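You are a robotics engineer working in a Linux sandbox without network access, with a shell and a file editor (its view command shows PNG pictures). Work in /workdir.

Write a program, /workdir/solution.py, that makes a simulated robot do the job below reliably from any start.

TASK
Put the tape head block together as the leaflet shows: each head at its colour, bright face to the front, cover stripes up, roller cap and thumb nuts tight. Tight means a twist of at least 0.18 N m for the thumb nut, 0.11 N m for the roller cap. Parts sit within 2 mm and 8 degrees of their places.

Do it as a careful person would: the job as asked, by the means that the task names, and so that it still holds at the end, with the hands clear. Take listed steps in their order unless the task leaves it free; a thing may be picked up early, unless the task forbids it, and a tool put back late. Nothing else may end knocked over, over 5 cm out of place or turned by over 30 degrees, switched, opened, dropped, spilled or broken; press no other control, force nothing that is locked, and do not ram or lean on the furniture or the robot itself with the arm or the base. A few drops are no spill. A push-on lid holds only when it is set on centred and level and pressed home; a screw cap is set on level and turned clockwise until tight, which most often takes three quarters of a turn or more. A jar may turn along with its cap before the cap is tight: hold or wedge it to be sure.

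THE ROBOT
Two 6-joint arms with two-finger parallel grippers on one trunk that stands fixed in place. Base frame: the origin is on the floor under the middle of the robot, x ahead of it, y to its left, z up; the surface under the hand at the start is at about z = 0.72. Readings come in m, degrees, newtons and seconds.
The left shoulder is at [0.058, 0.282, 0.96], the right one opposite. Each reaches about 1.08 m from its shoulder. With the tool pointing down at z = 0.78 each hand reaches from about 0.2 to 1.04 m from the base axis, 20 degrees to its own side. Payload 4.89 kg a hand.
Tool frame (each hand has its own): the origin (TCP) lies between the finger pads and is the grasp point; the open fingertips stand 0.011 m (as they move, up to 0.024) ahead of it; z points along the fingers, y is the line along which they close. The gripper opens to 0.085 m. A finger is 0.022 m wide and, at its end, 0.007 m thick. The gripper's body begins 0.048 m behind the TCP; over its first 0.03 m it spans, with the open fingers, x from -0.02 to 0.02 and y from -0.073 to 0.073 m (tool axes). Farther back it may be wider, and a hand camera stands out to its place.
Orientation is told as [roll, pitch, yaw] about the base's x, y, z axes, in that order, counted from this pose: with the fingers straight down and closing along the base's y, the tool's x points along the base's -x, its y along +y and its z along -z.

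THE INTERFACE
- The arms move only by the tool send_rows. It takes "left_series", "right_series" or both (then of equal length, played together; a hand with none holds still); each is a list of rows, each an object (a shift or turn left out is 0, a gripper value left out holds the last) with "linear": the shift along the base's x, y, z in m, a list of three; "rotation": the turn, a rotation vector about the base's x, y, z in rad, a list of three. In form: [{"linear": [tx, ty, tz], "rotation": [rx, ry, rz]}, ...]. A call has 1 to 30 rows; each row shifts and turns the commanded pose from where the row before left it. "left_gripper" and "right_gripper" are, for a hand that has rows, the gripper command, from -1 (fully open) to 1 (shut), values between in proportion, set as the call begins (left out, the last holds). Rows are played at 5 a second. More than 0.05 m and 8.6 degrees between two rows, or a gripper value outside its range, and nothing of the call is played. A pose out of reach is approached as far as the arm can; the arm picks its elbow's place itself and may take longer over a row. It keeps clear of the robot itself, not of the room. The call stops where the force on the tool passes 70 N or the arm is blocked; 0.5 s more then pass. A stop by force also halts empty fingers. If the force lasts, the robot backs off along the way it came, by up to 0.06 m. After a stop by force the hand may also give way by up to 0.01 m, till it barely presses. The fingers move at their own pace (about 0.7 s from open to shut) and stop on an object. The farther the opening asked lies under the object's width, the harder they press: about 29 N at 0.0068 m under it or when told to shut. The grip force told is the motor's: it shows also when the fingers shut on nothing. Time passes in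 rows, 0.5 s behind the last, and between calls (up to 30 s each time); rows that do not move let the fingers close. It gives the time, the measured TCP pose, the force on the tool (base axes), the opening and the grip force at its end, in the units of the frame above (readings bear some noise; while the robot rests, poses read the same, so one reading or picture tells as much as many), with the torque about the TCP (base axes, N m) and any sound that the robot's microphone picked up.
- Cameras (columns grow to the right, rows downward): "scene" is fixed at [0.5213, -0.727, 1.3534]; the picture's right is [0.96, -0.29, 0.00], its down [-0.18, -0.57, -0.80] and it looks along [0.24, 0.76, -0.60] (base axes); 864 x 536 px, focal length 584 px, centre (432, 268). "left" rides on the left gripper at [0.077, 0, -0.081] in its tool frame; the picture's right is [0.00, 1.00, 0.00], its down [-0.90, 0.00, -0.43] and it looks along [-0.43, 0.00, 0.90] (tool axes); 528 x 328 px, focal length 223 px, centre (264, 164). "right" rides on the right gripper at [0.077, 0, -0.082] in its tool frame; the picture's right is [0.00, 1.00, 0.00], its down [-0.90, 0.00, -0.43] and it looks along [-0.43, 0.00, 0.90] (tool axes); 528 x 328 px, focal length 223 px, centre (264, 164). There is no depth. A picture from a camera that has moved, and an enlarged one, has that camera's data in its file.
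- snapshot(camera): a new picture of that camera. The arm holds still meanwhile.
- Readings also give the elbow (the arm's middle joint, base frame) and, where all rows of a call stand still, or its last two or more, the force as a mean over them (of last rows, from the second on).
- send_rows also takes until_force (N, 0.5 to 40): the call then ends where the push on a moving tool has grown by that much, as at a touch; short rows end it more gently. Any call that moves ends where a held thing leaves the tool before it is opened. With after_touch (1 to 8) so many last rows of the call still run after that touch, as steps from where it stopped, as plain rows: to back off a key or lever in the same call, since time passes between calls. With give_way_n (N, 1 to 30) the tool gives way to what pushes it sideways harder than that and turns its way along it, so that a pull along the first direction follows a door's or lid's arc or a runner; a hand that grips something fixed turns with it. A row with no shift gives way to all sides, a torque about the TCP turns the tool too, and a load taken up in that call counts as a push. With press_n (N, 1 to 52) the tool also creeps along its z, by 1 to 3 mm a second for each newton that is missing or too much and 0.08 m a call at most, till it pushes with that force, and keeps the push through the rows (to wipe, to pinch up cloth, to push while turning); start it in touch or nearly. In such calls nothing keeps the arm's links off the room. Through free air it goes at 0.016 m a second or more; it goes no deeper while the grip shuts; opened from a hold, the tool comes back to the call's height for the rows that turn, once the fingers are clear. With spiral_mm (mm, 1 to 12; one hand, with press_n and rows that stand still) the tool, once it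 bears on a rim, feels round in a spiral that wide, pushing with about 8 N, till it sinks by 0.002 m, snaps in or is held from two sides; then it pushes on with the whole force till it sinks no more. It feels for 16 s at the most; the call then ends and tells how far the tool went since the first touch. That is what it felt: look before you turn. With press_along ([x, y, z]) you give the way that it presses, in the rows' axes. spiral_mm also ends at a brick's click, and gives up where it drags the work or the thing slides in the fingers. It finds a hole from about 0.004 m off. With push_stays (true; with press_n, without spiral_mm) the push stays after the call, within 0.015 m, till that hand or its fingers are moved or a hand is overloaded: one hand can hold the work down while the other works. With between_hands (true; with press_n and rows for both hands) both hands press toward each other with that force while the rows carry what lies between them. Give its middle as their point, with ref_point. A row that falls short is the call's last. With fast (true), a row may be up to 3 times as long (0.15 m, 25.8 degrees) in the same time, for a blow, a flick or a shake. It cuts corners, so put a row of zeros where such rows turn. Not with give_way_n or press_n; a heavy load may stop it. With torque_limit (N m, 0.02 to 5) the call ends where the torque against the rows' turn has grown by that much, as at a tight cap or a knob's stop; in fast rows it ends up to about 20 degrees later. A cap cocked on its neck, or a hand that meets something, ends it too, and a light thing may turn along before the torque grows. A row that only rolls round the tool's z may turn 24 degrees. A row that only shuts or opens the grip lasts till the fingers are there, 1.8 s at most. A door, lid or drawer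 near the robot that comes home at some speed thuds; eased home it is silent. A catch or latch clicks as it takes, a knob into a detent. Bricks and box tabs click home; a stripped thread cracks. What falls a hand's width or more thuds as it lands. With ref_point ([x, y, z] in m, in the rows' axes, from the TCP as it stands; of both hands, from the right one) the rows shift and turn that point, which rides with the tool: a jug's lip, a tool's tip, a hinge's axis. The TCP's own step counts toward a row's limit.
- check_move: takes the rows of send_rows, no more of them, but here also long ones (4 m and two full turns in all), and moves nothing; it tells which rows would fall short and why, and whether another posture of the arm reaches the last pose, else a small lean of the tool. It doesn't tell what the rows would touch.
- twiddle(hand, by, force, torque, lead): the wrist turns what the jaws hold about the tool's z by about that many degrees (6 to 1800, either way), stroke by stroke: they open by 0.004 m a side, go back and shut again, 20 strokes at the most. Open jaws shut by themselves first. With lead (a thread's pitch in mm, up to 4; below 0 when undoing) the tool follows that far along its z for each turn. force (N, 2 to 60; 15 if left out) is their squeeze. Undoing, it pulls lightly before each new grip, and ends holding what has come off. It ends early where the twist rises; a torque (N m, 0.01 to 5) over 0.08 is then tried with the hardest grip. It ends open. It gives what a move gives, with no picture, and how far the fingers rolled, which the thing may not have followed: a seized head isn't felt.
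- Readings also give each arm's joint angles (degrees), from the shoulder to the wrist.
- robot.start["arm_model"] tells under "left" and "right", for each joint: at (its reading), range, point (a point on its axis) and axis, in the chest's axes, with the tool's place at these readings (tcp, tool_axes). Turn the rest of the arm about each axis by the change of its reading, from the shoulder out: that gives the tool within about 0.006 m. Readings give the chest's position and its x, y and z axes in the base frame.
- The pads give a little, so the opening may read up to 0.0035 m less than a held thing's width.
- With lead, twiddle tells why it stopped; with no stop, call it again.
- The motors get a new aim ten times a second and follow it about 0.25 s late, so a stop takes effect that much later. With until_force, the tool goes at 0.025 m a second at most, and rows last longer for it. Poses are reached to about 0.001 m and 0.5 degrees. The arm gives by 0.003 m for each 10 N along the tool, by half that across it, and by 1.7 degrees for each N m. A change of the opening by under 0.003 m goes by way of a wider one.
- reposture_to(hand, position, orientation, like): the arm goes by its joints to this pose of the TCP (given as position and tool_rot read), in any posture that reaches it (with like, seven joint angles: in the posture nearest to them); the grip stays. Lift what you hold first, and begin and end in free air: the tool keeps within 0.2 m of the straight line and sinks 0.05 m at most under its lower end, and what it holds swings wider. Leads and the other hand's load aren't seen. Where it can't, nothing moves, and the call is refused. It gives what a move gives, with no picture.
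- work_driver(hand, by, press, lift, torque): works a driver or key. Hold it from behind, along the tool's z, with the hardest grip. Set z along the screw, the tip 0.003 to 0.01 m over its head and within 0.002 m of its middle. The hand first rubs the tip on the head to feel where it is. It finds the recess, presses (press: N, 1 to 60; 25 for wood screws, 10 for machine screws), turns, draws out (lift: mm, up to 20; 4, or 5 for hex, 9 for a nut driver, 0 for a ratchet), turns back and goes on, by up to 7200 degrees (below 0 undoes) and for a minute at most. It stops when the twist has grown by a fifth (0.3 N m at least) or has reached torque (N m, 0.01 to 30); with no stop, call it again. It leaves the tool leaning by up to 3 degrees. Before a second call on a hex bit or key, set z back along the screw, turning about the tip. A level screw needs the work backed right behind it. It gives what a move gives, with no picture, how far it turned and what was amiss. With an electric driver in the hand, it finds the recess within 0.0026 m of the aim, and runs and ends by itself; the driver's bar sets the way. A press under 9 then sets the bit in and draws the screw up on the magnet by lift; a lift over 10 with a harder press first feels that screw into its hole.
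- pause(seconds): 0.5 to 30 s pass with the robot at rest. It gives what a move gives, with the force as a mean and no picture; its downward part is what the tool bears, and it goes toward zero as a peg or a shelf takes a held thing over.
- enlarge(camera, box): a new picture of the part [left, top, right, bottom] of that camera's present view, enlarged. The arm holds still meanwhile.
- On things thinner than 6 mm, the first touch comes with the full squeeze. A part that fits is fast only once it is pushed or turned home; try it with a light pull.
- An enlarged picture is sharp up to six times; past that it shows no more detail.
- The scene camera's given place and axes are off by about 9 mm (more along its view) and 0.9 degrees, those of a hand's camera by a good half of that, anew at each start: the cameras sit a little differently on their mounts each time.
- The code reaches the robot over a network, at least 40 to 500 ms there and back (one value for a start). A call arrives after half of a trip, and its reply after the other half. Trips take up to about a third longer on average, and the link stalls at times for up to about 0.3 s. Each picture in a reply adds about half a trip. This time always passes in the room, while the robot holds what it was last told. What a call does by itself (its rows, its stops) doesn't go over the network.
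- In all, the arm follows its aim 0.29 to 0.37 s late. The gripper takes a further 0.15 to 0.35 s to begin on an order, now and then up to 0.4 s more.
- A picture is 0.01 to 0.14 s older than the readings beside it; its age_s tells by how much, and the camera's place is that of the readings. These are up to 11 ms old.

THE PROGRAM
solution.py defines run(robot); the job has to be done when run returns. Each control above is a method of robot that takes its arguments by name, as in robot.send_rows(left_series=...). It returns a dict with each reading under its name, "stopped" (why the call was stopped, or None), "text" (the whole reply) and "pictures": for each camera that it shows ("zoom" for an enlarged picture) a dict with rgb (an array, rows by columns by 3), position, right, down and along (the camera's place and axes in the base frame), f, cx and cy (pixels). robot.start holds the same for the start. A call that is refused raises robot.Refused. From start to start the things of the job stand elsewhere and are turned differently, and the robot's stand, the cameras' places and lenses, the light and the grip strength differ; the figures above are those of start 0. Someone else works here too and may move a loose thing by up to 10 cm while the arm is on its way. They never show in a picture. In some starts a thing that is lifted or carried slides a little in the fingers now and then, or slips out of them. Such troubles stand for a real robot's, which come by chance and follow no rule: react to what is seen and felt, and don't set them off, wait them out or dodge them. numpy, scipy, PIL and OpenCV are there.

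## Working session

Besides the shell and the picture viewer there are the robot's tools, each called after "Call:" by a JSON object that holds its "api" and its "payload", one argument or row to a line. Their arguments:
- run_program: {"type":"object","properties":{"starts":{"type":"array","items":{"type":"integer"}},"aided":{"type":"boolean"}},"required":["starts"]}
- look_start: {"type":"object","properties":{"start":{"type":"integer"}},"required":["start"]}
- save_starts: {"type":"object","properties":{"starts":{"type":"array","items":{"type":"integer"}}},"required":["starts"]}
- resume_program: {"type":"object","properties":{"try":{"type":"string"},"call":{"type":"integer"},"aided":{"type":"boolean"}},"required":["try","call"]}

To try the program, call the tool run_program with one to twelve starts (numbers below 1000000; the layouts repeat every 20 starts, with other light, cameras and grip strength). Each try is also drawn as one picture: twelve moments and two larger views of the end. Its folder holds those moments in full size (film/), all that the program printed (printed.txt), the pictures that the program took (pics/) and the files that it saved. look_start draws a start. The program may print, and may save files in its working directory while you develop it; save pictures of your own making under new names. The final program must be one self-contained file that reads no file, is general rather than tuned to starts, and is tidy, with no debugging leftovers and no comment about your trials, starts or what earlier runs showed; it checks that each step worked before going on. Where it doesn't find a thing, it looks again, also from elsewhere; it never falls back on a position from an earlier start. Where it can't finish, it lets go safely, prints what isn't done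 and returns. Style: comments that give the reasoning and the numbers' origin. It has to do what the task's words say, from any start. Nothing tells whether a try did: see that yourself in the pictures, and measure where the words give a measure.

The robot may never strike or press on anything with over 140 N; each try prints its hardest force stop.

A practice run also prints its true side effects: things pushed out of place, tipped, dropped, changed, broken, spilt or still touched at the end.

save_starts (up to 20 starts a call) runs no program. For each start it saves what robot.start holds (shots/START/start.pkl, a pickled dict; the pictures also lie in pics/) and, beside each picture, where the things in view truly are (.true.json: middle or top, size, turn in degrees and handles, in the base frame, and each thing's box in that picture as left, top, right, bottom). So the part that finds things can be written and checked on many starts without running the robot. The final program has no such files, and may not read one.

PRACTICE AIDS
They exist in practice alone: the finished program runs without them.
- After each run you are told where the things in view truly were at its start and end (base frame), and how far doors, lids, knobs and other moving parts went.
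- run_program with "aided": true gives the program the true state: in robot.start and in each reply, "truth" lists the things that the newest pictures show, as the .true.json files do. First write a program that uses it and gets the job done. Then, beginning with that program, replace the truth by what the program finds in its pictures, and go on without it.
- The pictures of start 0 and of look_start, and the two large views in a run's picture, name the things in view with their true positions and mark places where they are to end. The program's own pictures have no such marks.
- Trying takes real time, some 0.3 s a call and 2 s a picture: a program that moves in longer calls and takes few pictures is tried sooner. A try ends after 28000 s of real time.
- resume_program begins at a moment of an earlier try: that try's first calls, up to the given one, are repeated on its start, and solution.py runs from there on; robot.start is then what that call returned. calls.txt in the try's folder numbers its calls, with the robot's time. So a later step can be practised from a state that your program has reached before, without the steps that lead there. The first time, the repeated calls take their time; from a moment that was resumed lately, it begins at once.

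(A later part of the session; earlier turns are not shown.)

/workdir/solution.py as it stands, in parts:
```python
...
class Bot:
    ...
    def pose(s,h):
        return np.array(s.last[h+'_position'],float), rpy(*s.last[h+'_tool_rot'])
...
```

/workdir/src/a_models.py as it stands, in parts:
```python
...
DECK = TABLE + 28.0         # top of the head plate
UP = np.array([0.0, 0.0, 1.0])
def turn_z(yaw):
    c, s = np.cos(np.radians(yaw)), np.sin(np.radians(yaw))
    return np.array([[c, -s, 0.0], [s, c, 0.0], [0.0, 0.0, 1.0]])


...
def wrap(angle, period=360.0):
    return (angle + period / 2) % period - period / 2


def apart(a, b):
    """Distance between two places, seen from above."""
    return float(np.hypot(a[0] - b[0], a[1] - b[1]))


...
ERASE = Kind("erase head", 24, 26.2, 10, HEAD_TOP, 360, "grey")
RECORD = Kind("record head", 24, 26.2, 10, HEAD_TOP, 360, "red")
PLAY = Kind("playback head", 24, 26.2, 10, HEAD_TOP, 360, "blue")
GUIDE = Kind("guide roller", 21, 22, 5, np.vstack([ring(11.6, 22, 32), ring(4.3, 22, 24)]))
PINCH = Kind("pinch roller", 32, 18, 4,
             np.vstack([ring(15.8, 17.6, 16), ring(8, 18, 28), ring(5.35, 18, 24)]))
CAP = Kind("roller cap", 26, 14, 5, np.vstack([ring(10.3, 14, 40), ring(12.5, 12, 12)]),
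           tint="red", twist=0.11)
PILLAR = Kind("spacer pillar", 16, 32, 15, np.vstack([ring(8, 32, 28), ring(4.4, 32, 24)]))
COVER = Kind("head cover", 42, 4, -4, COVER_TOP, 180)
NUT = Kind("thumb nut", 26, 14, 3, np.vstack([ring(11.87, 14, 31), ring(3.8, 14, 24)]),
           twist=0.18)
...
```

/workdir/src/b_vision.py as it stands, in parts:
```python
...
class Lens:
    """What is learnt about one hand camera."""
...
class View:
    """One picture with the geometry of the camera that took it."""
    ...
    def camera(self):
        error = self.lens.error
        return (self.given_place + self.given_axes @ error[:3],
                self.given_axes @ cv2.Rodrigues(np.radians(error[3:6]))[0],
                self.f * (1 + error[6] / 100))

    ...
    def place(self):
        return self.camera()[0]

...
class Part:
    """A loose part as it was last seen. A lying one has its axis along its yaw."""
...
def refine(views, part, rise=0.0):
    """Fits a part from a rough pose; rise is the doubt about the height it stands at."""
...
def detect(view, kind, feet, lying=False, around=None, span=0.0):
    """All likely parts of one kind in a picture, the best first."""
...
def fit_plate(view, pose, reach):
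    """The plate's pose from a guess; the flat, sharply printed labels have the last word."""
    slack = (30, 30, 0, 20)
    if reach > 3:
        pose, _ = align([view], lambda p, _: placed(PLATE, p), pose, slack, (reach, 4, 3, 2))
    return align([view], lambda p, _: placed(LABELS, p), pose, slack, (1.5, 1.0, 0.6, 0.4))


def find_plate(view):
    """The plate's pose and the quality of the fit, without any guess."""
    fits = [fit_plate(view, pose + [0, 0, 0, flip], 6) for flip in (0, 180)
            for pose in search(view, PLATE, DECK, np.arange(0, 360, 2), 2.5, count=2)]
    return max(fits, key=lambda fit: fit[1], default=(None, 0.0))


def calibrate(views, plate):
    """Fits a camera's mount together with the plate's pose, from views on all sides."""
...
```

```bash
cd /workdir && cat > src/c_hand.py <<'E'


# ------------------------------------------------------------------------------------------
# Hands. A tool pose is (x, y, z, yaw, lean, roll). The lean is a turn about the line along
# which the fingers close, so an upright part can be gripped at any lean.
# ------------------------------------------------------------------------------------------

CAMERA = np.array([76.8, 0.0, -81.5])       # in the tool frame, as the task gives it
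CAMERA_AXES = np.array([[0, 1, 0], [-0.903, 0, -0.43], [-0.43, 0, 0.903]]).T
PICTURE = np.array([528, 328])


class Setback(Exception):
    """A step did not go as it should; the text says what was seen or felt."""


def tool_pose(place, yaw, lean=0.0):
    return np.r_[place[:3], yaw, lean, 0.0]


def axes_of(pose):
    return Rotation.from_euler("ZYX", pose[3:], degrees=True).as_matrix() * [-1, 1, -1]


def raised(pose, by):
    return np.r_[pose[:2], pose[2] + by, pose[3:]]


def fingertips(opening):
    """How far the tips stand ahead of the TCP: 24 shut, 11 open, measured by touch between."""
    return 24 - 13 * (opening / 85) ** 2.5


class Hand:
    """One arm with its gripper and camera."""

    def __init__(self, robot, side):
        self.robot, self.side = robot, side
        self.sign = 1 if side == "left" else -1
        self.aim = np.zeros(6)
        self.read(robot.start)
        self.aim = self.pose.copy()
        picture = robot.start["pictures"][side]
        self.focal = picture["f"]
        offset = 1000 * np.asarray(picture["position"]) - self.pose[:3] - self.axes @ CAMERA
        self.lens = Lens(offset * [1, 1, 0])

    def read(self, reply):
        self.reply = reply
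        self.pose = np.r_[1000 * np.array(reply[self.side + "_position"]),
                          reply[self.side + "_tool_rot"][::-1]]
        self.pose[3] = self.aim[3] + wrap(self.pose[3] - self.aim[3])
        self.axes = axes_of(self.pose)
        self.opening = 1000 * reply[self.side + "_opening"]
        self.force = np.array(reply[self.side + "_ft_force"])

    def call(self, control, **arguments):
        self.read(getattr(self.robot, control)(**arguments))

    def arm(self, pose):
        """The arm's heading, its stretch and the turn of its last joint at a tool pose.

        The link lengths are those of the robot's arm model: the wrist's axes cross 242 behind
        the TCP, 134.5 beside the plane of the arm and 100 from the forearm's end.
        """
        x, _, z = axes_of(pose).T
        wrist = pose[:3] - 242 * z - [60, 420 * self.sign, 960]
        heading = np.arctan2(wrist[1], wrist[0]) + self.sign * np.arcsin(
            134.5 / max(np.hypot(*wrist[:2]), 134.5))
        link = np.cross(z, [-np.sin(heading), np.cos(heading), 0])
        link /= np.linalg.norm(link)
        end = wrist - 100 * link
        stretch = np.hypot(end[:2] @ [np.cos(heading), np.sin(heading)], end[2])
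        turn = np.arctan2(z @ np.cross(link, x), -link @ x)
        return np.degrees(heading), stretch, np.degrees(turn)

    def rows(self, goals):
        rows = []
        for goal in goals:
            change = goal - self.aim
            # A row may be 50 mm and 8.6 degrees long.
            count = int(max(np.linalg.norm(change[:3]) / 45, np.linalg.norm(change[3:]) / 8)) + 1
            for _ in range(count):
                before, self.aim = self.aim, self.aim + change / count
                turn = Rotation.from_matrix(axes_of(self.aim) @ axes_of(before).T)
                rows.append({"linear": (change[:3] / count / 1000).tolist(),
                             "rotation": turn.as_rotvec().tolist()})
        return rows

    def send(self, goals, rest=0, opening=None, **options):
        """Moves through the goals; returns why the robot stopped early, if it did."""
        rows = self.rows(goals) + [{"linear": [0, 0, 0]}] * rest
        if opening is not None:
            options[self.side + "_gripper"] = float(1 - opening / 42.5)
        for first in range(0, len(rows), 30):
            self.call("send_rows", **{self.side + "_series": rows[first:first + 30]}, **options)
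            if self.reply["stopped"] or "press_n" in options:
                self.aim = self.pose.copy()
                return self.reply["stopped"]
        return None

    def move(self, *goals, opening=None):
        stopped = self.send(goals, 1, opening)
        if stopped:
            raise Setback(f"the {self.side} arm stopped: {stopped}")

    def settle(self, goal, tolerance=0.25):
        for _ in range(4):
            miss = goal - self.pose
            if np.linalg.norm(miss[:2]) < tolerance and np.abs(miss[3:]).max() < 0.35:
                return
            aim = self.aim + miss
            self.send([aim + [-4, -4, 6, 0, 0, 0], aim], 2)

    def picture(self, box=None):
        if box is None:
            return View(self.robot.snapshot(camera=self.side)["pictures"][self.side], self.lens)
        reply = self.robot.enlarge(camera=self.side, box=[float(b) for b in box])
        return View(reply["pictures"]["zoom"], self.lens)

    def look(self, point, zoom):
        """An enlarged picture around a point."""
        seen = ((point[:3] - self.pose[:3]) @ self.axes - CAMERA) @ CAMERA_AXES
        half = PICTURE / 2 / zoom
        middle = np.clip(PICTURE / 2 + self.focal * seen[:2] / seen[2], half, PICTURE - half)
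        return self.picture(np.rint(np.r_[middle - half, middle + half]))
E
cat > dev/spy.py <<'E'


# ---- development only -------------------------------------------------------------------
import time as _time, pickle as _pickle, builtins as _bi, traceback as _tb
np.set_printoptions(suppress=True, precision=2, linewidth=200)
def LOG(*a):
    with open('trace.txt', 'a') as f: _bi.print(*a, file=f)
class Spy:
    def __init__(s, r):
        s._r = r; s.start = r.start; s.Refused = r.Refused; s.n = 0; s.pics = []; s.truth = r.start.get('truth'); s.cpu = _time.process_time()
    def __getattr__(s, name):
        f = getattr(s._r, name)
        def g(**k):
            cpu = _time.process_time() - s.cpu
            s.n += 1
            h = k.get('hand') or k.get('camera') or ('left' if 'left_series' in k else 'right')
            kk = {a: (round(b, 3) if isinstance(b, float) else b) for a, b in k.items() if not a.endswith('series') and a not in ('hand', 'camera')}
            try: r = f(**k)
            except Exception as e:
                LOG('#%d' % s.n, name, h, kk, 'REFUSED', e); raise
            if r.get('truth') is not None: s.truth = r['truth']
            c = ' cpu %.1f' % cpu if cpu > 0.5 else ''
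            if name in ('snapshot', 'enlarge'):
                p = dict(list(r['pictures'].values())[0]); p['hand'] = h; p['call'] = s.n; p['truth'] = r.get('truth')
                p['png'] = cv2.imencode('.png', np.ascontiguousarray(np.asarray(p.pop('rgb'))[:, :, ::-1]))[1].tobytes()
                s.pics.append(p); LOG('#%d' % s.n, 'PIC', len(s.pics) - 1, h, kk.get('box', ''), c)
            elif name == 'check_move':
                LOG('#%d' % s.n, name, h, r['text'])
            else:
                x = [l for l in r['text'].split('\n') if l and not l.startswith(('left_', 'right_', 'time_s', 'chest', 'taken', 'left joints', 'right joints')) and 'of its own' not in l]
                rows = k.get(h + '_series')
                d = '' if rows is None else '%dr %s' % (len(rows), np.round(1000 * np.sum([q.get('linear', [0, 0, 0]) for q in rows], 0), 1))
                LOG('#%d' % s.n, '' if name == 'send_rows' else name, h[0].upper(), d, kk or '', '->', np.round(1000 * np.array(r[h + '_position']), 1), r[h + '_tool_rot'][::-1], 'F', r.get(h + '_mean force', r[h + '_ft_force']), 'M', r[h + '_moment'], 'w %.1f/%.0f' % (1000 * r[h + '_opening'], r[h + '_grip_force']), 't', r['time_s'], c, ('STOP ' + str(r['stopped'])) if r['stopped'] else '', x or '',
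                    {a: b for a, b in r.items() if not a.startswith(('left_', 'right_', 'time_s', 'chest', 'text', 'stopped', 'pictures', 'truth'))} or '')
            s.cpu = _time.process_time()
            return r
        return g
    def save(s, extra=None): _pickle.dump((s.pics, extra), open('pics.pkl', 'wb'))
E
cat > dev/exp1.py <<'E'

def run(robot):
    robot = Spy(robot); H = {}
    try: exp(robot, H)
    except Exception: LOG(_tb.format_exc()); raise
    finally: robot.save({k: (h.lens.offset, h.lens.error, h.lens.white) for k, h in H.items()})

def exp(robot, H):
    for s in ('left', 'right'): H[s] = Hand(robot, s)
    L, R = H['left'], H['right']
    T = {}
    def add():
        for t in robot.truth: T[(t['name'], tuple(t['centre']))] = t
    add()
    for h in (R, L):
        h.move(tool_pose([760, 330 * h.sign, 1030], 0)); h.picture(); add()
        h.move(tool_pose([520, 430 * h.sign, 1000], 0))
    things = list(T.values())
    def cal(h):
        h.send([tool_pose([700, 0, 1030], 0)], 2)
        views = [h.picture([99, 0, 429, 205])]
        plate, q = find_plate(views[0]); C = plate[:3] + turn_z(plate[3]) @ [0, 30, 0]
        for d, yaw, tilt, side in ((260, 0, 15, 0), (210, 0, 42, 0), (190, 80 * h.sign, 25.5, 60), (190, 0, 25.5, -100), (190, -90 * h.sign, 25.5, -60)):
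            p = tool_pose(C, yaw, 25.5 - tilt); A = axes_of(p)
            p[:3] = C - d * A @ CAMERA_AXES[:, 2] - A @ (CAMERA + [0, side, 0])
            h.send([p], 2); views.append(h.look(C, 1.6))
        plate, q = calibrate(views, plate); LOG('CAL', plate, q, h.lens.error)
        return plate
    def do(h, kind, t, xy, z0, entry, yawp, off=(0, 0), spiral=False):
        LOG('=====', kind.name, t)
        p = Part(kind, np.r_[1000 * np.array(t['centre'][:2]), 1000 * t['foot_top_z'][0], t['yaw']])
        g = kind.bare + fingertips(kind.width)
        yaw = wrap(t['yaw'] + 90, 180) if kind.period == 360 else wrap(t['yaw'], 180) if kind is COVER else 0
        rel = yaw - t['yaw']
        h.send([np.r_[h.aim[:2], max(h.aim[2], 850), h.aim[3:]], tool_pose(np.r_[p.pose[:2], 840], yaw)], 2, kind.width + 14)
        v = h.look(p.centre, 1.15 if kind is COVER else 3)
        c = detect(v, kind, [p.pose[2]], around=p.pose, span=110)
        LOG('seen', [(x.pose, x.quality) for x in c[:2]], 'true', [(x['centre'], x.get('yaw')) for x in robot.truth if x['name'] == kind.name])
        c = [x for x in c if x.quality > 0.55]
        p = min(c, key=lambda x: apart(x.pose, p.pose))
        if kind.period: yaw += wrap(p.pose[3] + rel - yaw, 180)
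        top = tool_pose(p.pose[:3] + UP * (kind.height + 28), yaw)
        h.move(top); h.settle(top, 0.5)
        h.send([raised(h.aim, p.pose[2] + g - h.pose[2])], until_force=6)
        h.send([], 1, opening=0)
        h.send([], 2)
        grip = h.pose.copy()
        inhand = (p.pose[:3] - h.pose[:3]) @ h.axes
        v = h.look(p.centre, 1 if kind is COVER else 3)
        q = refine([v], p); LOG('gripped', q.pose, q.quality, (q.pose[:3] - h.pose[:3]) @ h.axes)
        h.move(raised(h.aim, 850 - h.pose[2]))
        seat = plate[:3] + turn_z(plate[3]) @ [xy[0] + off[0], xy[1] + off[1], z0]
        yaw2 = wrap(plate[3] + rel, kind.period) if kind.period else wrap(plate[3] + yawp, 180)
        h.move(tool_pose(np.r_[seat[:2], 850], yaw2))
        over = tool_pose(np.r_[seat[:2], DECK + entry + 5 + g], yaw2)
        h.send([over], 2)
        p2 = Part(kind, np.r_[h.pose[:3] + h.axes @ inhand, p.pose[3] + h.pose[3] - grip[3]])
        v = h.look(p2.centre, 1 if kind is COVER else 3)
        q = refine([v], p2); inhand = (q.pose[:3] - h.pose[:3]) @ h.axes
        LOG('held', q.pose, q.quality, inhand, 'rise', refine([v], p2, 3).pose - q.pose)
        v = h.picture(); LOG('plate', fit_plate(v, plate, 2))
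        over[:2] -= (h.axes @ inhand)[:2]
        if kind is COVER: over[3] += wrap(plate[3] - q.pose[3], 180)
        h.settle(over)
        zs = seat[2] + inhand[2]
        LOG('goal', over, 'seat z', zs)
        h.send([raised(h.aim, zs - 2 - h.pose[2])], until_force=4)
        LOG('above seat', h.pose[2] - zs)
        h.look(seat + UP * 10, 1 if kind is COVER else 3)
        if kind.twist:
            h.send([], 5, press_n=6); LOG('above seat', h.pose[2] - zs)
            for i in range(3):
                h.call('twiddle', hand=h.side, by=1080, force=15, torque=kind.twist * 1.4, lead=1.0); h.aim = h.pose.copy()
                LOG('above seat', h.pose[2] - zs, h.reply[h.side + '_joint angles'])
                h.look(seat + UP * 10, 3); LOG([x for x in robot.truth if x['name'] == kind.name])
        else:
            if h.pose[2] - zs > 1.5:
                h.send([], 10, press_n=10, spiral_mm=3); LOG('above seat', h.pose[2] - zs)
            else:
                h.send([], 5, press_n=10); LOG('above seat', h.pose[2] - zs)
        h.send([], 1, opening=kind.width + 6)
        h.move(raised(h.aim, 860 - h.pose[2])); h.aim = h.pose.copy()
        h.look(seat, 2); LOG([x for x in robot.truth if x['name'] in (kind.name, 'head plate')], 'seat', seat)
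    N = lambda k: [t for t in things if t['name'] == k.name]
    plate = cal(L)
    do(L, ERASE, N(ERASE)[0], (-46, 18), 0, 6, 0)
    do(L, RECORD, N(RECORD)[0], (0, 18), 0, 6, 0, (0.7, 0.7))
    do(L, PLAY, N(PLAY)[0], (46, 18), 0, 6, 0, (1.5, -1.5))
    do(L, GUIDE, N(GUIDE)[0], (-128, -22), 3, 28, 0)
    do(L, GUIDE, N(GUIDE)[1], (128, -22), 3, 28, 0, (1.5, 1.5))
    do(L, PINCH, N(PINCH)[0], (58, -42.7), 3, 30, 90)
    L.move(raised(L.aim, 60), tool_pose([520, 430, 1000], 0))
    plate = cal(R)
    do(R, CAP, N(CAP)[0], (58, -42.7), 21, 30, 90)
    do(R, PILLAR, N(PILLAR)[0], (-88, 18), 0, 48, 0)
    do(R, PILLAR, N(PILLAR)[1], (88, 18), 0, 48, 0, (1.5, 1.5))
    do(R, COVER, N(COVER)[0], (0, 18), 32, 48, 0)
    do(R, NUT, N(NUT)[0], (-88, 18), 36, 48, 0)
    do(R, NUT, N(NUT)[1], (88, 18), 36, 48, 0, (1, 1))
    R.move(raised(R.aim, 60), tool_pose([520, -430, 1000], 0))
E
cat src/a_models.py src/b_vision.py src/c_hand.py dev/spy.py dev/exp1.py > solution.py; python -c "import solution"
```

```text
(no output)
```

Call:
{"api": "run_program", "payload": {
  "starts": [7,11,6,15],
  "aided": true
}}

```text
start 7: the program ran to its end; ended at 937 s after 340 calls; force stops 0; side effects: none; picture: runs/006_start7/film.png
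truly, at the start (base frame, m): head plate middle [0.721, 0.076, 0.758], turned -177.0 degrees; erase head middle [0.785, 0.235, 0.743], turned -86.0 degrees; record head middle [0.775, 0.374, 0.743], turned -86.0 degrees; playback head middle [0.768, 0.306, 0.743], turned 142.0 degrees; guide roller middle [0.7, 0.369, 0.741], turned -86.0 degrees; spacer pillar middle [0.602, -0.063, 0.736], turned 60.0 degrees; guide roller middle [0.705, 0.304, 0.741], turned -86.0 degrees; spacer pillar middle [0.702, -0.24, 0.746], turned -99.0 degrees; pinch roller middle [0.71, 0.231, 0.739], turned -86.0 degrees; head cover middle [0.771, -0.326, 0.744], turned -91.0 degrees; thumb nut middle [0.658, -0.284, 0.737], turned -91.0 degrees; thumb nut middle [0.656, -0.354, 0.737], turned -91.0 degrees; roller cap middle [0.693, -0.393, 0.737], turned -94.0 degrees; head parts board middle [0.74, 0.302, 0.725], turned -86.0 degrees; yellow jack plug middle [0.858, 0.339, 0.727], turned 180.0 degrees; yellow jack plug middle [0.893, 0.339, 0.727], turned 180.0 degrees
truly, at the end (base frame, m): head plate middle [0.72, 0.076, 0.758], turned -177.0 degrees; erase head middle [0.768, 0.061, 0.761], turned -177.0 degrees; record head middle [0.721, 0.057, 0.761], turned -176.0 degrees; playback head middle [0.676, 0.055, 0.761], turned -177.0 degrees; guide roller middle [0.847, 0.106, 0.762], turned -83.0 degrees; spacer pillar middle [0.809, 0.064, 0.764], turned 64.0 degrees; guide roller middle [0.591, 0.09, 0.762], turned -82.0 degrees; spacer pillar middle [0.634, 0.052, 0.764], turned -100.0 degrees; pinch roller middle [0.66, 0.115, 0.76], turned -171.0 degrees; head cover middle [0.722, 0.058, 0.782], turned -177.0 degrees; thumb nut middle [0.809, 0.063, 0.792], turned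 -124.0 degrees; thumb nut middle [0.634, 0.053, 0.792], turned -111.0 degrees; roller cap middle [0.66, 0.115, 0.777], turned 136.0 degrees; head parts board middle [0.715, -0.325, 0.731], turned -91.0 degrees; head parts board middle [0.74, 0.302, 0.725], turned -86.0 degrees; yellow jack plug middle [0.858, 0.339, 0.727], turned 180.0 degrees

start 11: the program crashed; ended at 99 s after 46 calls; force stops 0; side effects: none; picture: runs/006_start11/film.png
truly, at the start (base frame, m): head plate middle [0.759, -0.126, 0.758], turned -178.0 degrees; erase head middle [0.817, 0.196, 0.743], turned -92.0 degrees; record head middle [0.823, 0.336, 0.743], turned -92.0 degrees; playback head middle [0.827, 0.254, 0.743], turned 50.0 degrees; guide roller middle [0.748, 0.339, 0.741], turned -92.0 degrees; spacer pillar middle [0.658, -0.322, 0.736], turned -29.0 degrees; guide roller middle [0.745, 0.274, 0.741], turned -92.0 degrees; spacer pillar middle [0.702, -0.255, 0.746], turned 124.0 degrees; pinch roller middle [0.748, 0.186, 0.739], turned -147.0 degrees; head cover middle [0.834, -0.368, 0.744], turned -93.0 degrees; thumb nut middle [0.724, -0.34, 0.737], turned 169.0 degrees; thumb nut middle [0.718, -0.392, 0.737], turned -93.0 degrees; roller cap middle [0.769, -0.434, 0.737], turned -93.0 degrees; head parts board middle [0.778, -0.365, 0.731], turned -93.0 degrees; head parts board middle [0.78, 0.268, 0.725], turned -92.0 degrees
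truly, at the end (base frame, m): head plate middle [0.759, -0.126, 0.758], turned -178.0 degrees; erase head middle [0.797, -0.138, 0.767], turned 179.0 degrees; record head middle [0.823, 0.336, 0.743], turned -92.0 degrees; playback head middle [0.827, 0.254, 0.743], turned 50.0 degrees; guide roller middle [0.748, 0.339, 0.741], turned -92.0 degrees; spacer pillar middle [0.658, -0.322, 0.736], turned -29.0 degrees; guide roller middle [0.745, 0.274, 0.741], turned -92.0 degrees; spacer pillar middle [0.702, -0.255, 0.746], turned 124.0 degrees; pinch roller middle [0.748, 0.186, 0.739], turned -147.0 degrees; head cover middle [0.834, -0.368, 0.744], turned -93.0 degrees; thumb nut middle [0.724, -0.34, 0.737], turned 169.0 degrees; thumb nut middle [0.718, -0.392, 0.737], turned -93.0 degrees; roller cap middle [0.769, -0.434, 0.737], turned -93.0 degrees; head parts board middle [0.778, -0.365, 0.731], turned -93.0 degrees; head block leaflet middle [1.071, -0.006, 0.853], turned -95.0 degrees; head parts board middle [0.78, 0.268, 0.725], turned -92.0 degrees
Traceback (most recent call last):
  File "solution.py", line 590, in run
    try: exp(robot, H)
         ~~~^^^^^^^^^^
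  File "solution.py", line 673, in exp
    do(L, RECORD, N(RECORD)[0], (0, 18), 0, 6, 0, (0.7, 0.7))
    ~~^^^^^^^^^^^^^^^^^^^^^^^^^^^^^^^^^^^^^^^^^^^^^^^^^^^^^^^
  File "solution.py", line 626, in do
    p = min(c, key=lambda x: apart(x.pose, p.pose))
ValueError: min() iterable argument is empty

start 6: the program ran to its end; ended at 641 s after 347 calls; force stops 0; side effects: none; picture: runs/006_start6/film.png
truly, at the start (base frame, m): head plate middle [0.727, 0.041, 0.758], turned 173.0 degrees; erase head middle [0.754, 0.203, 0.743], turned -54.0 degrees; record head middle [0.755, 0.339, 0.743], turned -118.0 degrees; playback head middle [0.771, 0.287, 0.743], turned -94.0 degrees; guide roller middle [0.7, 0.362, 0.741], turned -94.0 degrees; spacer pillar middle [0.629, -0.1, 0.736], turned 61.0 degrees; guide roller middle [0.696, 0.297, 0.741], turned -94.0 degrees; spacer pillar middle [0.645, -0.431, 0.736], turned -60.0 degrees; pinch roller middle [0.691, 0.224, 0.739], turned -94.0 degrees; head cover middle [0.794, -0.31, 0.744], turned -90.0 degrees; thumb nut middle [0.661, -0.265, 0.737], turned 74.0 degrees; thumb nut middle [0.68, -0.34, 0.737], turned -90.0 degrees; roller cap middle [0.733, -0.38, 0.737], turned -90.0 degrees; head parts board middle [0.738, -0.31, 0.731], turned -90.0 degrees; head parts board middle [0.731, 0.29, 0.725], turned -94.0 degrees; yellow jack plug middle [0.858, 0.339, 0.727], turned 180.0 degrees
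truly, at the end (base frame, m): head plate middle [0.705, -0.058, 0.758], turned -147.0 degrees; erase head middle [0.731, -0.101, 0.761], turned -154.0 degrees; record head middle [0.715, -0.072, 0.761], turned -147.0 degrees; playback head middle [0.671, -0.097, 0.764], turned -147.0 degrees; guide roller middle [0.801, 0.031, 0.762], turned -38.0 degrees; spacer pillar middle [0.66, -0.173, 0.736], turned 78.0 degrees; guide roller middle [0.586, -0.108, 0.762], turned -63.0 degrees; spacer pillar middle [0.639, 0.031, 0.736], turned -67.0 degrees; pinch roller middle [0.633, -0.053, 0.76], turned 27.0 degrees; head cover middle [0.722, 0.018, 0.753], turned -14.0 degrees; thumb nut middle [0.806, 0.007, 0.76], turned -52.0 degrees; thumb nut middle [0.641, 0.029, 0.764], turned -47.0 degrees; roller cap middle [0.633, -0.053, 0.777], turned 21.0 degrees; head parts board middle [0.738, -0.31, 0.731], turned -90.0 degrees; head parts board middle [0.731, 0.29, 0.725], turned -94.0 degrees; yellow jack plug middle [0.858, 0.339, 0.727], turned 180.0 degrees

start 15: the program ran to its end; ended at 1008 s after 348 calls; force stops 0; side effects: none; picture: runs/006_start15/film.png
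truly, at the start (base frame, m): head plate middle [0.747, 0.058, 0.758], turned -170.0 degrees; erase head middle [0.768, 0.215, 0.743], turned -88.0 degrees; record head middle [0.767, 0.373, 0.743], turned -89.0 degrees; playback head middle [0.766, 0.285, 0.743], turned -88.0 degrees; guide roller middle [0.688, 0.351, 0.741], turned -88.0 degrees; spacer pillar middle [0.853, -0.287, 0.736], turned 127.0 degrees; guide roller middle [0.69, 0.287, 0.741], turned -88.0 degrees; spacer pillar middle [0.636, -0.089, 0.736], turned 4.0 degrees; pinch roller middle [0.693, 0.214, 0.739], turned -88.0 degrees; head cover middle [0.779, -0.316, 0.744], turned -99.0 degrees; thumb nut middle [0.672, -0.259, 0.737], turned -99.0 degrees; thumb nut middle [0.661, -0.329, 0.737], turned -99.0 degrees; roller cap middle [0.703, -0.358, 0.737], turned 121.0 degrees; head parts board middle [0.725, 0.283, 0.725], turned -88.0 degrees; head parts board middle [0.723, -0.308, 0.731], turned -99.0 degrees; yellow jack plug middle [0.858, 0.339, 0.727], turned 180.0 degrees
truly, at the end (base frame, m): head plate middle [0.747, 0.058, 0.758], turned -170.0 degrees; erase head middle [0.796, 0.047, 0.761], turned -170.0 degrees; record head middle [0.75, 0.04, 0.761], turned -170.0 degrees; playback head middle [0.705, 0.032, 0.761], turned -170.0 degrees; guide roller middle [0.869, 0.101, 0.762], turned -78.0 degrees; spacer pillar middle [0.837, 0.056, 0.764], turned 138.0 degrees; guide roller middle [0.617, 0.058, 0.762], turned -78.0 degrees; spacer pillar middle [0.664, 0.025, 0.764], turned 14.0 degrees; pinch roller middle [0.683, 0.09, 0.76], turned -168.0 degrees; head cover middle [0.749, 0.041, 0.782], turned -170.0 degrees; thumb nut middle [0.837, 0.055, 0.792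], turned -113.0 degrees; thumb nut middle [0.664, 0.025, 0.792], turned -129.0 degrees; head parts board middle [0.723, -0.308, 0.731], turned -99.0 degrees; head parts board middle [0.725, 0.283, 0.725], turned -88.0 degrees; yellow jack plug middle [0.858, 0.339, 0.727], turned 180.0 degrees
```

```bash
cd /workdir; sed -n '18,75p' runs/006_start7/trace.txt | cut -c1-420
```

```text
#18 PIC 7 left [27.0, 62.0, 357.0, 267.0] 
CAL [720.76  76.3  748.   183.44] 0.9111111111111111 [ 0.4   4.86 -1.6  -0.23  0.74 -0.3  -0.17]
===== erase head {'name': 'erase head', 'centre': [0.785, 0.235, 0.743], 'size': [0.024, 0.022, 0.027], 'yaw': -86.0, 'tilt': 0, 'foot_top_z': [0.73, 0.757]}
#19  L 15r [  8.  188.7   1.9] {'left_gripper': 0.106} -> [786.6 235.9 839. ] [4.1, -0.1, -0.2] F [-0.28, 0.43, 0.01] M [-0.02, 0.02, -0.02] w 38.4/0 t 32.0    {"left joints allow a turn about the tool's z of": [180.0, -160.0]}
#20 PIC 8 left [175.0, 99.0, 351.0, 209.0] 
seen [(array([785.51, 234.74, 730.  , 274.57]), 0.8870967741935484), (array([771.54, 233.85, 730.  , 274.49]), 0.45161290322580644)] true [([0.785, 0.235, 0.743], -86.0)]
#21  L 3r [  0.5  -0.3 -55.8]  -> [785.6 235.4 785. ] [4.6, -0.1, -0.2] F [0.0, 0.0, -0.5] M [0.01, 0.0, -0.02] w 38.4/0 t 33.8    {"left joints allow a turn about the tool's z of": [180.0, -160.0]}
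#22  L 4r [-0.1 -0.7 -0.8]  -> [785.9 235.2 784.3] [4.6, 0.3, 0.1] F [0.24, 0.07, -0.21] M [-0.01, 0.02, 0.02] w 38.4/0 t 35.3    {"left joints allow a turn about the tool's z of": [180.0, -160.0]}
#23  L 4r [-0.4 -0.5 -0.1]  -> [785.9 234.5 783.3] [4.6, -0.4, 0.2] F [0.33, -0.19, 0.11] M [0.01, -0.03, 0.0] w 38.4/0 t 36.9    {"left joints allow a turn about the tool's z of": [180.0, -160.0]}
#24  L 4r [-0.4  0.2  0.9]  -> [785.5 234.8 784.8] [4.6, -0.1, -0.2] F [0.02, 0.14, 0.01] M [0.0, -0.02, -0.01] w 38.4/0 t 38.4    {"left joints allow a turn about the tool's z of": [180.0, -160.0]}
#25  L 1r [  0.    0.  -21.4] {'until_force': 6} -> [785.6 234.3 763.8] [4.6, -0.1, -0.2] F [-0.2, -0.4, 0.8] M [-0.05, -0.03, 0.02] w 38.4/0 t 40.0    {"left joints allow a turn about the tool's z of": [180.0, -160.0]}
#26  L 1r [0 0 0] {'left_gripper': 1.0} -> [785.6 234.3 764.1] [4.6, 0.3, 0.1] F [0.02, 0.5, 0.57] M [-0.01, -0.02, -0.02] w 24.3/31 t 41.5    {"left joints allow a turn about the tool's z of": [180.0, -160.0]}
#27  L 2r [0 0 0]  -> [785.6 234.3 764.1] [4.6, 0.3, 0.1] F [0.13, 0.41, 0.46] M [-0.01, 0.0, 0.03] w 24.3/31 t 42.7    {"left joints allow a turn about the tool's z of": [180.0, -160.0]}
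#28 PIC 9 left [177.0, 154.0, 353.0, 264.0] 
gripped [785.83 234.61 730.   274.74] 0.9516129032258065 [-0.43  0.23 34.1 ]
#29  L 3r [ 0.   0.  85.9]  -> [786.  233.1 849.1] [4.6, 0.3, 0.1] F [-0.1, 0.5, -0.7] M [-0.03, 0.01, 0.01] w 24.3/31 t 44.2    {"left joints allow a turn about the tool's z of": [180.0, -160.0]}
#30  L 13r [ -16.9 -172.8    1.3]  -> [768.3  60.4 849.9] [-86.5, 0.0, 0.0] F [-0.7, -0.3, -0.2] M [0.04, 0.0, 0.02] w 24.3/31 t 47.5    {"left joints allow a turn about the tool's z of": [100.0, -240.0]}
#31  L 4r [  0.    0.  -57.6]  -> [769.2  60.  793.3] [-86.5, 0.0, 0.0] F [0.05, -0.25, -1.01] M [-0.04, 0.02, -0.02] w 24.3/31 t 49.1    {"left joints allow a turn about the tool's z of": [100.0, -240.0]}
#32 PIC 10 left [177.0, 154.0, 353.0, 264.0] 
held [769.3   59.78 759.2  183.53] 0.9354838709677419 [-0.22  0.08 34.1 ] rise [-0.   -0.46 -0.58  0.06]
#33 PIC 11 left  
plate (array([720.26,  76.36, 748.  , 183.86]), 0.6933333333333334)
#34  L 4r [-1.5  1.3 -0.9]  -> [767.7  61.2 791.7] [-86.5, 0.0, 0.0] F [0.26, 0.27, -0.56] M [-0.02, -0.02, 0.01] w 24.3/31 t 51.0    {"left joints allow a turn about the tool's z of": [100.0, -240.0]}
goal [767.67  61.31 792.45 -86.56   0.     0.  ] seat z 782.1005253212263
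#35  L 1r [  0.    0.  -11.6] {'until_force': 4} -> [767.8  61.  782.1] [-86.5, 0.0, 0.0] F [0.6, -1.0, 0.8] M [-0.01, 0.03, 0.03] w 24.3/30 t 52.4  STOP stopped in row 1 (left hand): the force on the tool changed by as much as was asked; the commanded pose now lies on the row's line, as far along as the tool got ["stopped in row 1 (left hand): the force on the tool changed by as much as was asked; the commanded pose
above seat -0.0005253212262914531
#36 PIC 12 left [176.0, 151.0, 352.0, 260.0] 
#37  L 5r [0 0 0] {'press_n': 10} -> [768.1  60.9 782. ] [-86.5, 0.0, 0.0] F [-1.87, 0.92, 8.56] M [0.06, 0.11, 0.0] w 24.3/30 t 54.3    {"left joints allow a turn about the tool's z of": [100.0, -240.0]}
above seat -0.10052532122631419
#38  L 1r [0 0 0] {'left_gripper': 0.294} -> [768.1  60.9 782.1] [-86.5, 0.0, 0.0] F [0.04, -0.25, 0.39] M [0.01, -0.04, -0.01] w 30.2/0 t 56.1    {"left joints allow a turn about the tool's z of": [100.0, -240.0]}
#39  L 3r [ 0.   0.  77.9]  -> [767.7  61.2 855.1] [-86.5, 0.0, 0.0] F [-0.5, 0.5, 0.1] M [0.0, 0.05, -0.02] w 30.2/0 t 57.4    {"left joints allow a turn about the tool's z of": [100.0, -240.0]}
#40 PIC 13 left [132.0, 69.0, 396.0, 233.0] 
[{'name': 'head plate', 'centre': [0.721, 0.076, 0.758], 'size': [0.3, 0.13, 0.076], 'yaw': -177.0, 'tilt': 0, 'foot_top_z': [0.72, 0.796]}, {'name': 'erase head', 'centre': [0.768, 0.061, 0.761], 'size': [0.024, 0.022, 0.027], 'yaw': -177.0, 'tilt': 0, 'foot_top_z': [0.748, 0.775]}] seat [767.76  61.09 748.  ]
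===== record head {'name': 'record head', 'centre': [0.775, 0.374, 0.743], 'size': [0.024, 0.022, 0.027], 'yaw': -86.0, 'tilt': 0, 'foot_top_z': [0.73, 0.757]}
#41  L 15r [  7.3 312.8 -15.1] {'left_gripper': 0.106} -> [775.3 374.5 839.2] [3.7, -0.2, -0.2] F [-0.09, 0.33, 0.0] M [0.04, -0.02, 0.03] w 38.1/0 t 61.5    {"left joints allow a turn about the tool's z of": [170.0, -170.0]}
#42 PIC 14 left [176.0, 101.0, 352.0, 210.0] 
seen [(array([775.14, 374.94, 730.  , 274.42]), 0.967741935483871)] true [([0.775, 0.374, 0.743], -86.0)]
#43  L 3r [  0.1   0.9 -55.8]  -> [775.9 374.9 782.7] [4.2, 0.2, 0.1] F [-0.1, 0.7, 0.5] M [-0.02, -0.01, -0.01] w 38.1/0 t 63.3    {"left joints allow a turn about the tool's z of": [170.0, -170.0]}
#44  L 4r [-0.8  0.   1.5]  -> [775.1 374.9 784.6] [4.2, -0.2, -0.2] F [0.05, -0.01, -0.22] M [0.0, 0.03, 0.01] w 38.1/0 t 64.9    {"left joints allow a turn about the tool's z of": [170.0, -170.0]}
#45  L 1r [  0.    0.  -21.2] {'until_force': 6} -> [775.5 374.9 763. ] [4.2, -0.3, -0.2] F [0.1, -0.4, 0.2] M [0.0, -0.04, -0.01] w 38.1/0 t 66.5    {"left joints allow a turn about the tool's z of": [170.0, -170.0]}
#46  L 1r [0 0 0] {'left_gripper': 1.0} -> [775.5 374.9 763. ] [4.2, -0.3, -0.2] F [0.09, -0.07, 0.27] M [-0.01, -0.02, 0.05] w 24.1/32 t 68.0    {"left joints allow a turn about the tool's z of": [170.0, -170.0]}
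#47  L 2r [0 0 0]  -> [775.5 374.9 763. ] [4.2, -0.3, -0.2] F [-0.24, 0.19, 0.26] M [0.0, 0.03, -0.02] w 24.1/31 t 69.1    {"left joints allow a turn about the tool's z of": [170.0, -170.0]}
#48 PIC 15 left [176.0, 155.0, 352.0, 264.0] 
gripped [775.55 375.25 730.   274.85] 0.8548387096774194 [ 0.1   0.47 33.  ]
#49  L 3r [ 0.  0. 87.]  -> [775.3 375.5 850.3] [4.2, -0.2, -0.2] F [0.1, -0.2, 0.2] M [0.03, 0.01, 0.02] w 24.1/31 t 70.7    {"left joints allow a turn about the tool's z of": [170.0, -170.0]}
#50  L 13r [ -53.2 -317.4   -1.5]  -> [720.6  57.9 850. ] [-86.7, -0.1, 0.0] F [-0.2, -0.7, -0.8] M [0.0, -0.02, -0.01] w 24.1/32 t 74.0    {"left joints allow a turn about the tool's z of": [100.0, -240.0]}
#51  L 4r [  0.    0.  -57.6]  -> [720.5  58.5 793. ] [-86.6, -0.1, 0.0] F [0.19, -0.05, -0.64] M [-0.02, -0.02, 0.0] w 24.1/30 t 75.5    {"left joints allow a turn about the tool's z of": [100.0, -240.0]}
#52 PIC 16 left [176.0, 155.0, 352.0, 264.0] 
held [719.96  58.71 760.   183.56] 0.9193548387096774 [ 0.3  -0.52 33.  ] rise [ 0.12 -0.9  -1.2   0.19]
#53 PIC 17 left  
plate (array([720.31,  76.34, 748.  , 183.55]), 0.4533333333333333)
#54  L 4r [ 1.2 -1.1 -0.6]  -> [722.   57.2 791.3] [-86.7, -0.1, 0.0] F [-0.01, 0.08, -0.52] M [-0.04, 0.0, 0.03] w 24.1/31 t 77.4    {"left joints allow a turn about the tool's z of": [100.0, -240.0]}
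#55  L 4r [-0.3  0.2  1.1]  -> [721.6  56.8 793.6] [-86.7, -0.1, 0.0] F [0.07, -0.03, -0.66] M [0.0, -0.01, 0.02] w 24.1/31 t 79.0    {"left joints allow a turn about the tool's z of": [100.0, -240.0]}
#56  L 4r [ 0.1  0.6 -1.2]  -> [721.9  58.5 791.7] [-86.6, 0.3, 0.2] F [0.25, -0.23, -0.41] M [-0.01, -0.04, 0.0] w 24.1/31 t 80.5    {"left joints allow a turn about the tool's z of": [100.0, -240.0]}
#57  L 4r [-0.2 -1.1  0.7]  -> [722.6  57.4 791.4] [-86.6, -0.1, 0.0] F [0.05, -0.18, -0.35] M [-0.02, 0.02, 0.0] w 24.1/31 t 82.1    {"left joints allow a turn about the tool's z of": [100.0, -240.0]}
goal [721.73  57.38 792.45 -86.56   0.     0.  ] seat z 780.9976210943479
#58  L 1r [  0.    0.  -12.4] {'until_force': 4} -> [722.4  57.2 785.9] [-86.6, -0.1, 0.0] F [-0.3, -0.7, 0.5] M [-0.01, -0.01, 0.0] w 24.1/31 t 83.3  STOP stopped in row 1 (left hand): the force on the tool changed by as much as was asked; the commanded pose now lies on the row's line, as far along as the tool got ["stopped in row 1 (left hand): the force on the tool changed by as much as was asked; the commanded po
above seat 4.902378905652199
```

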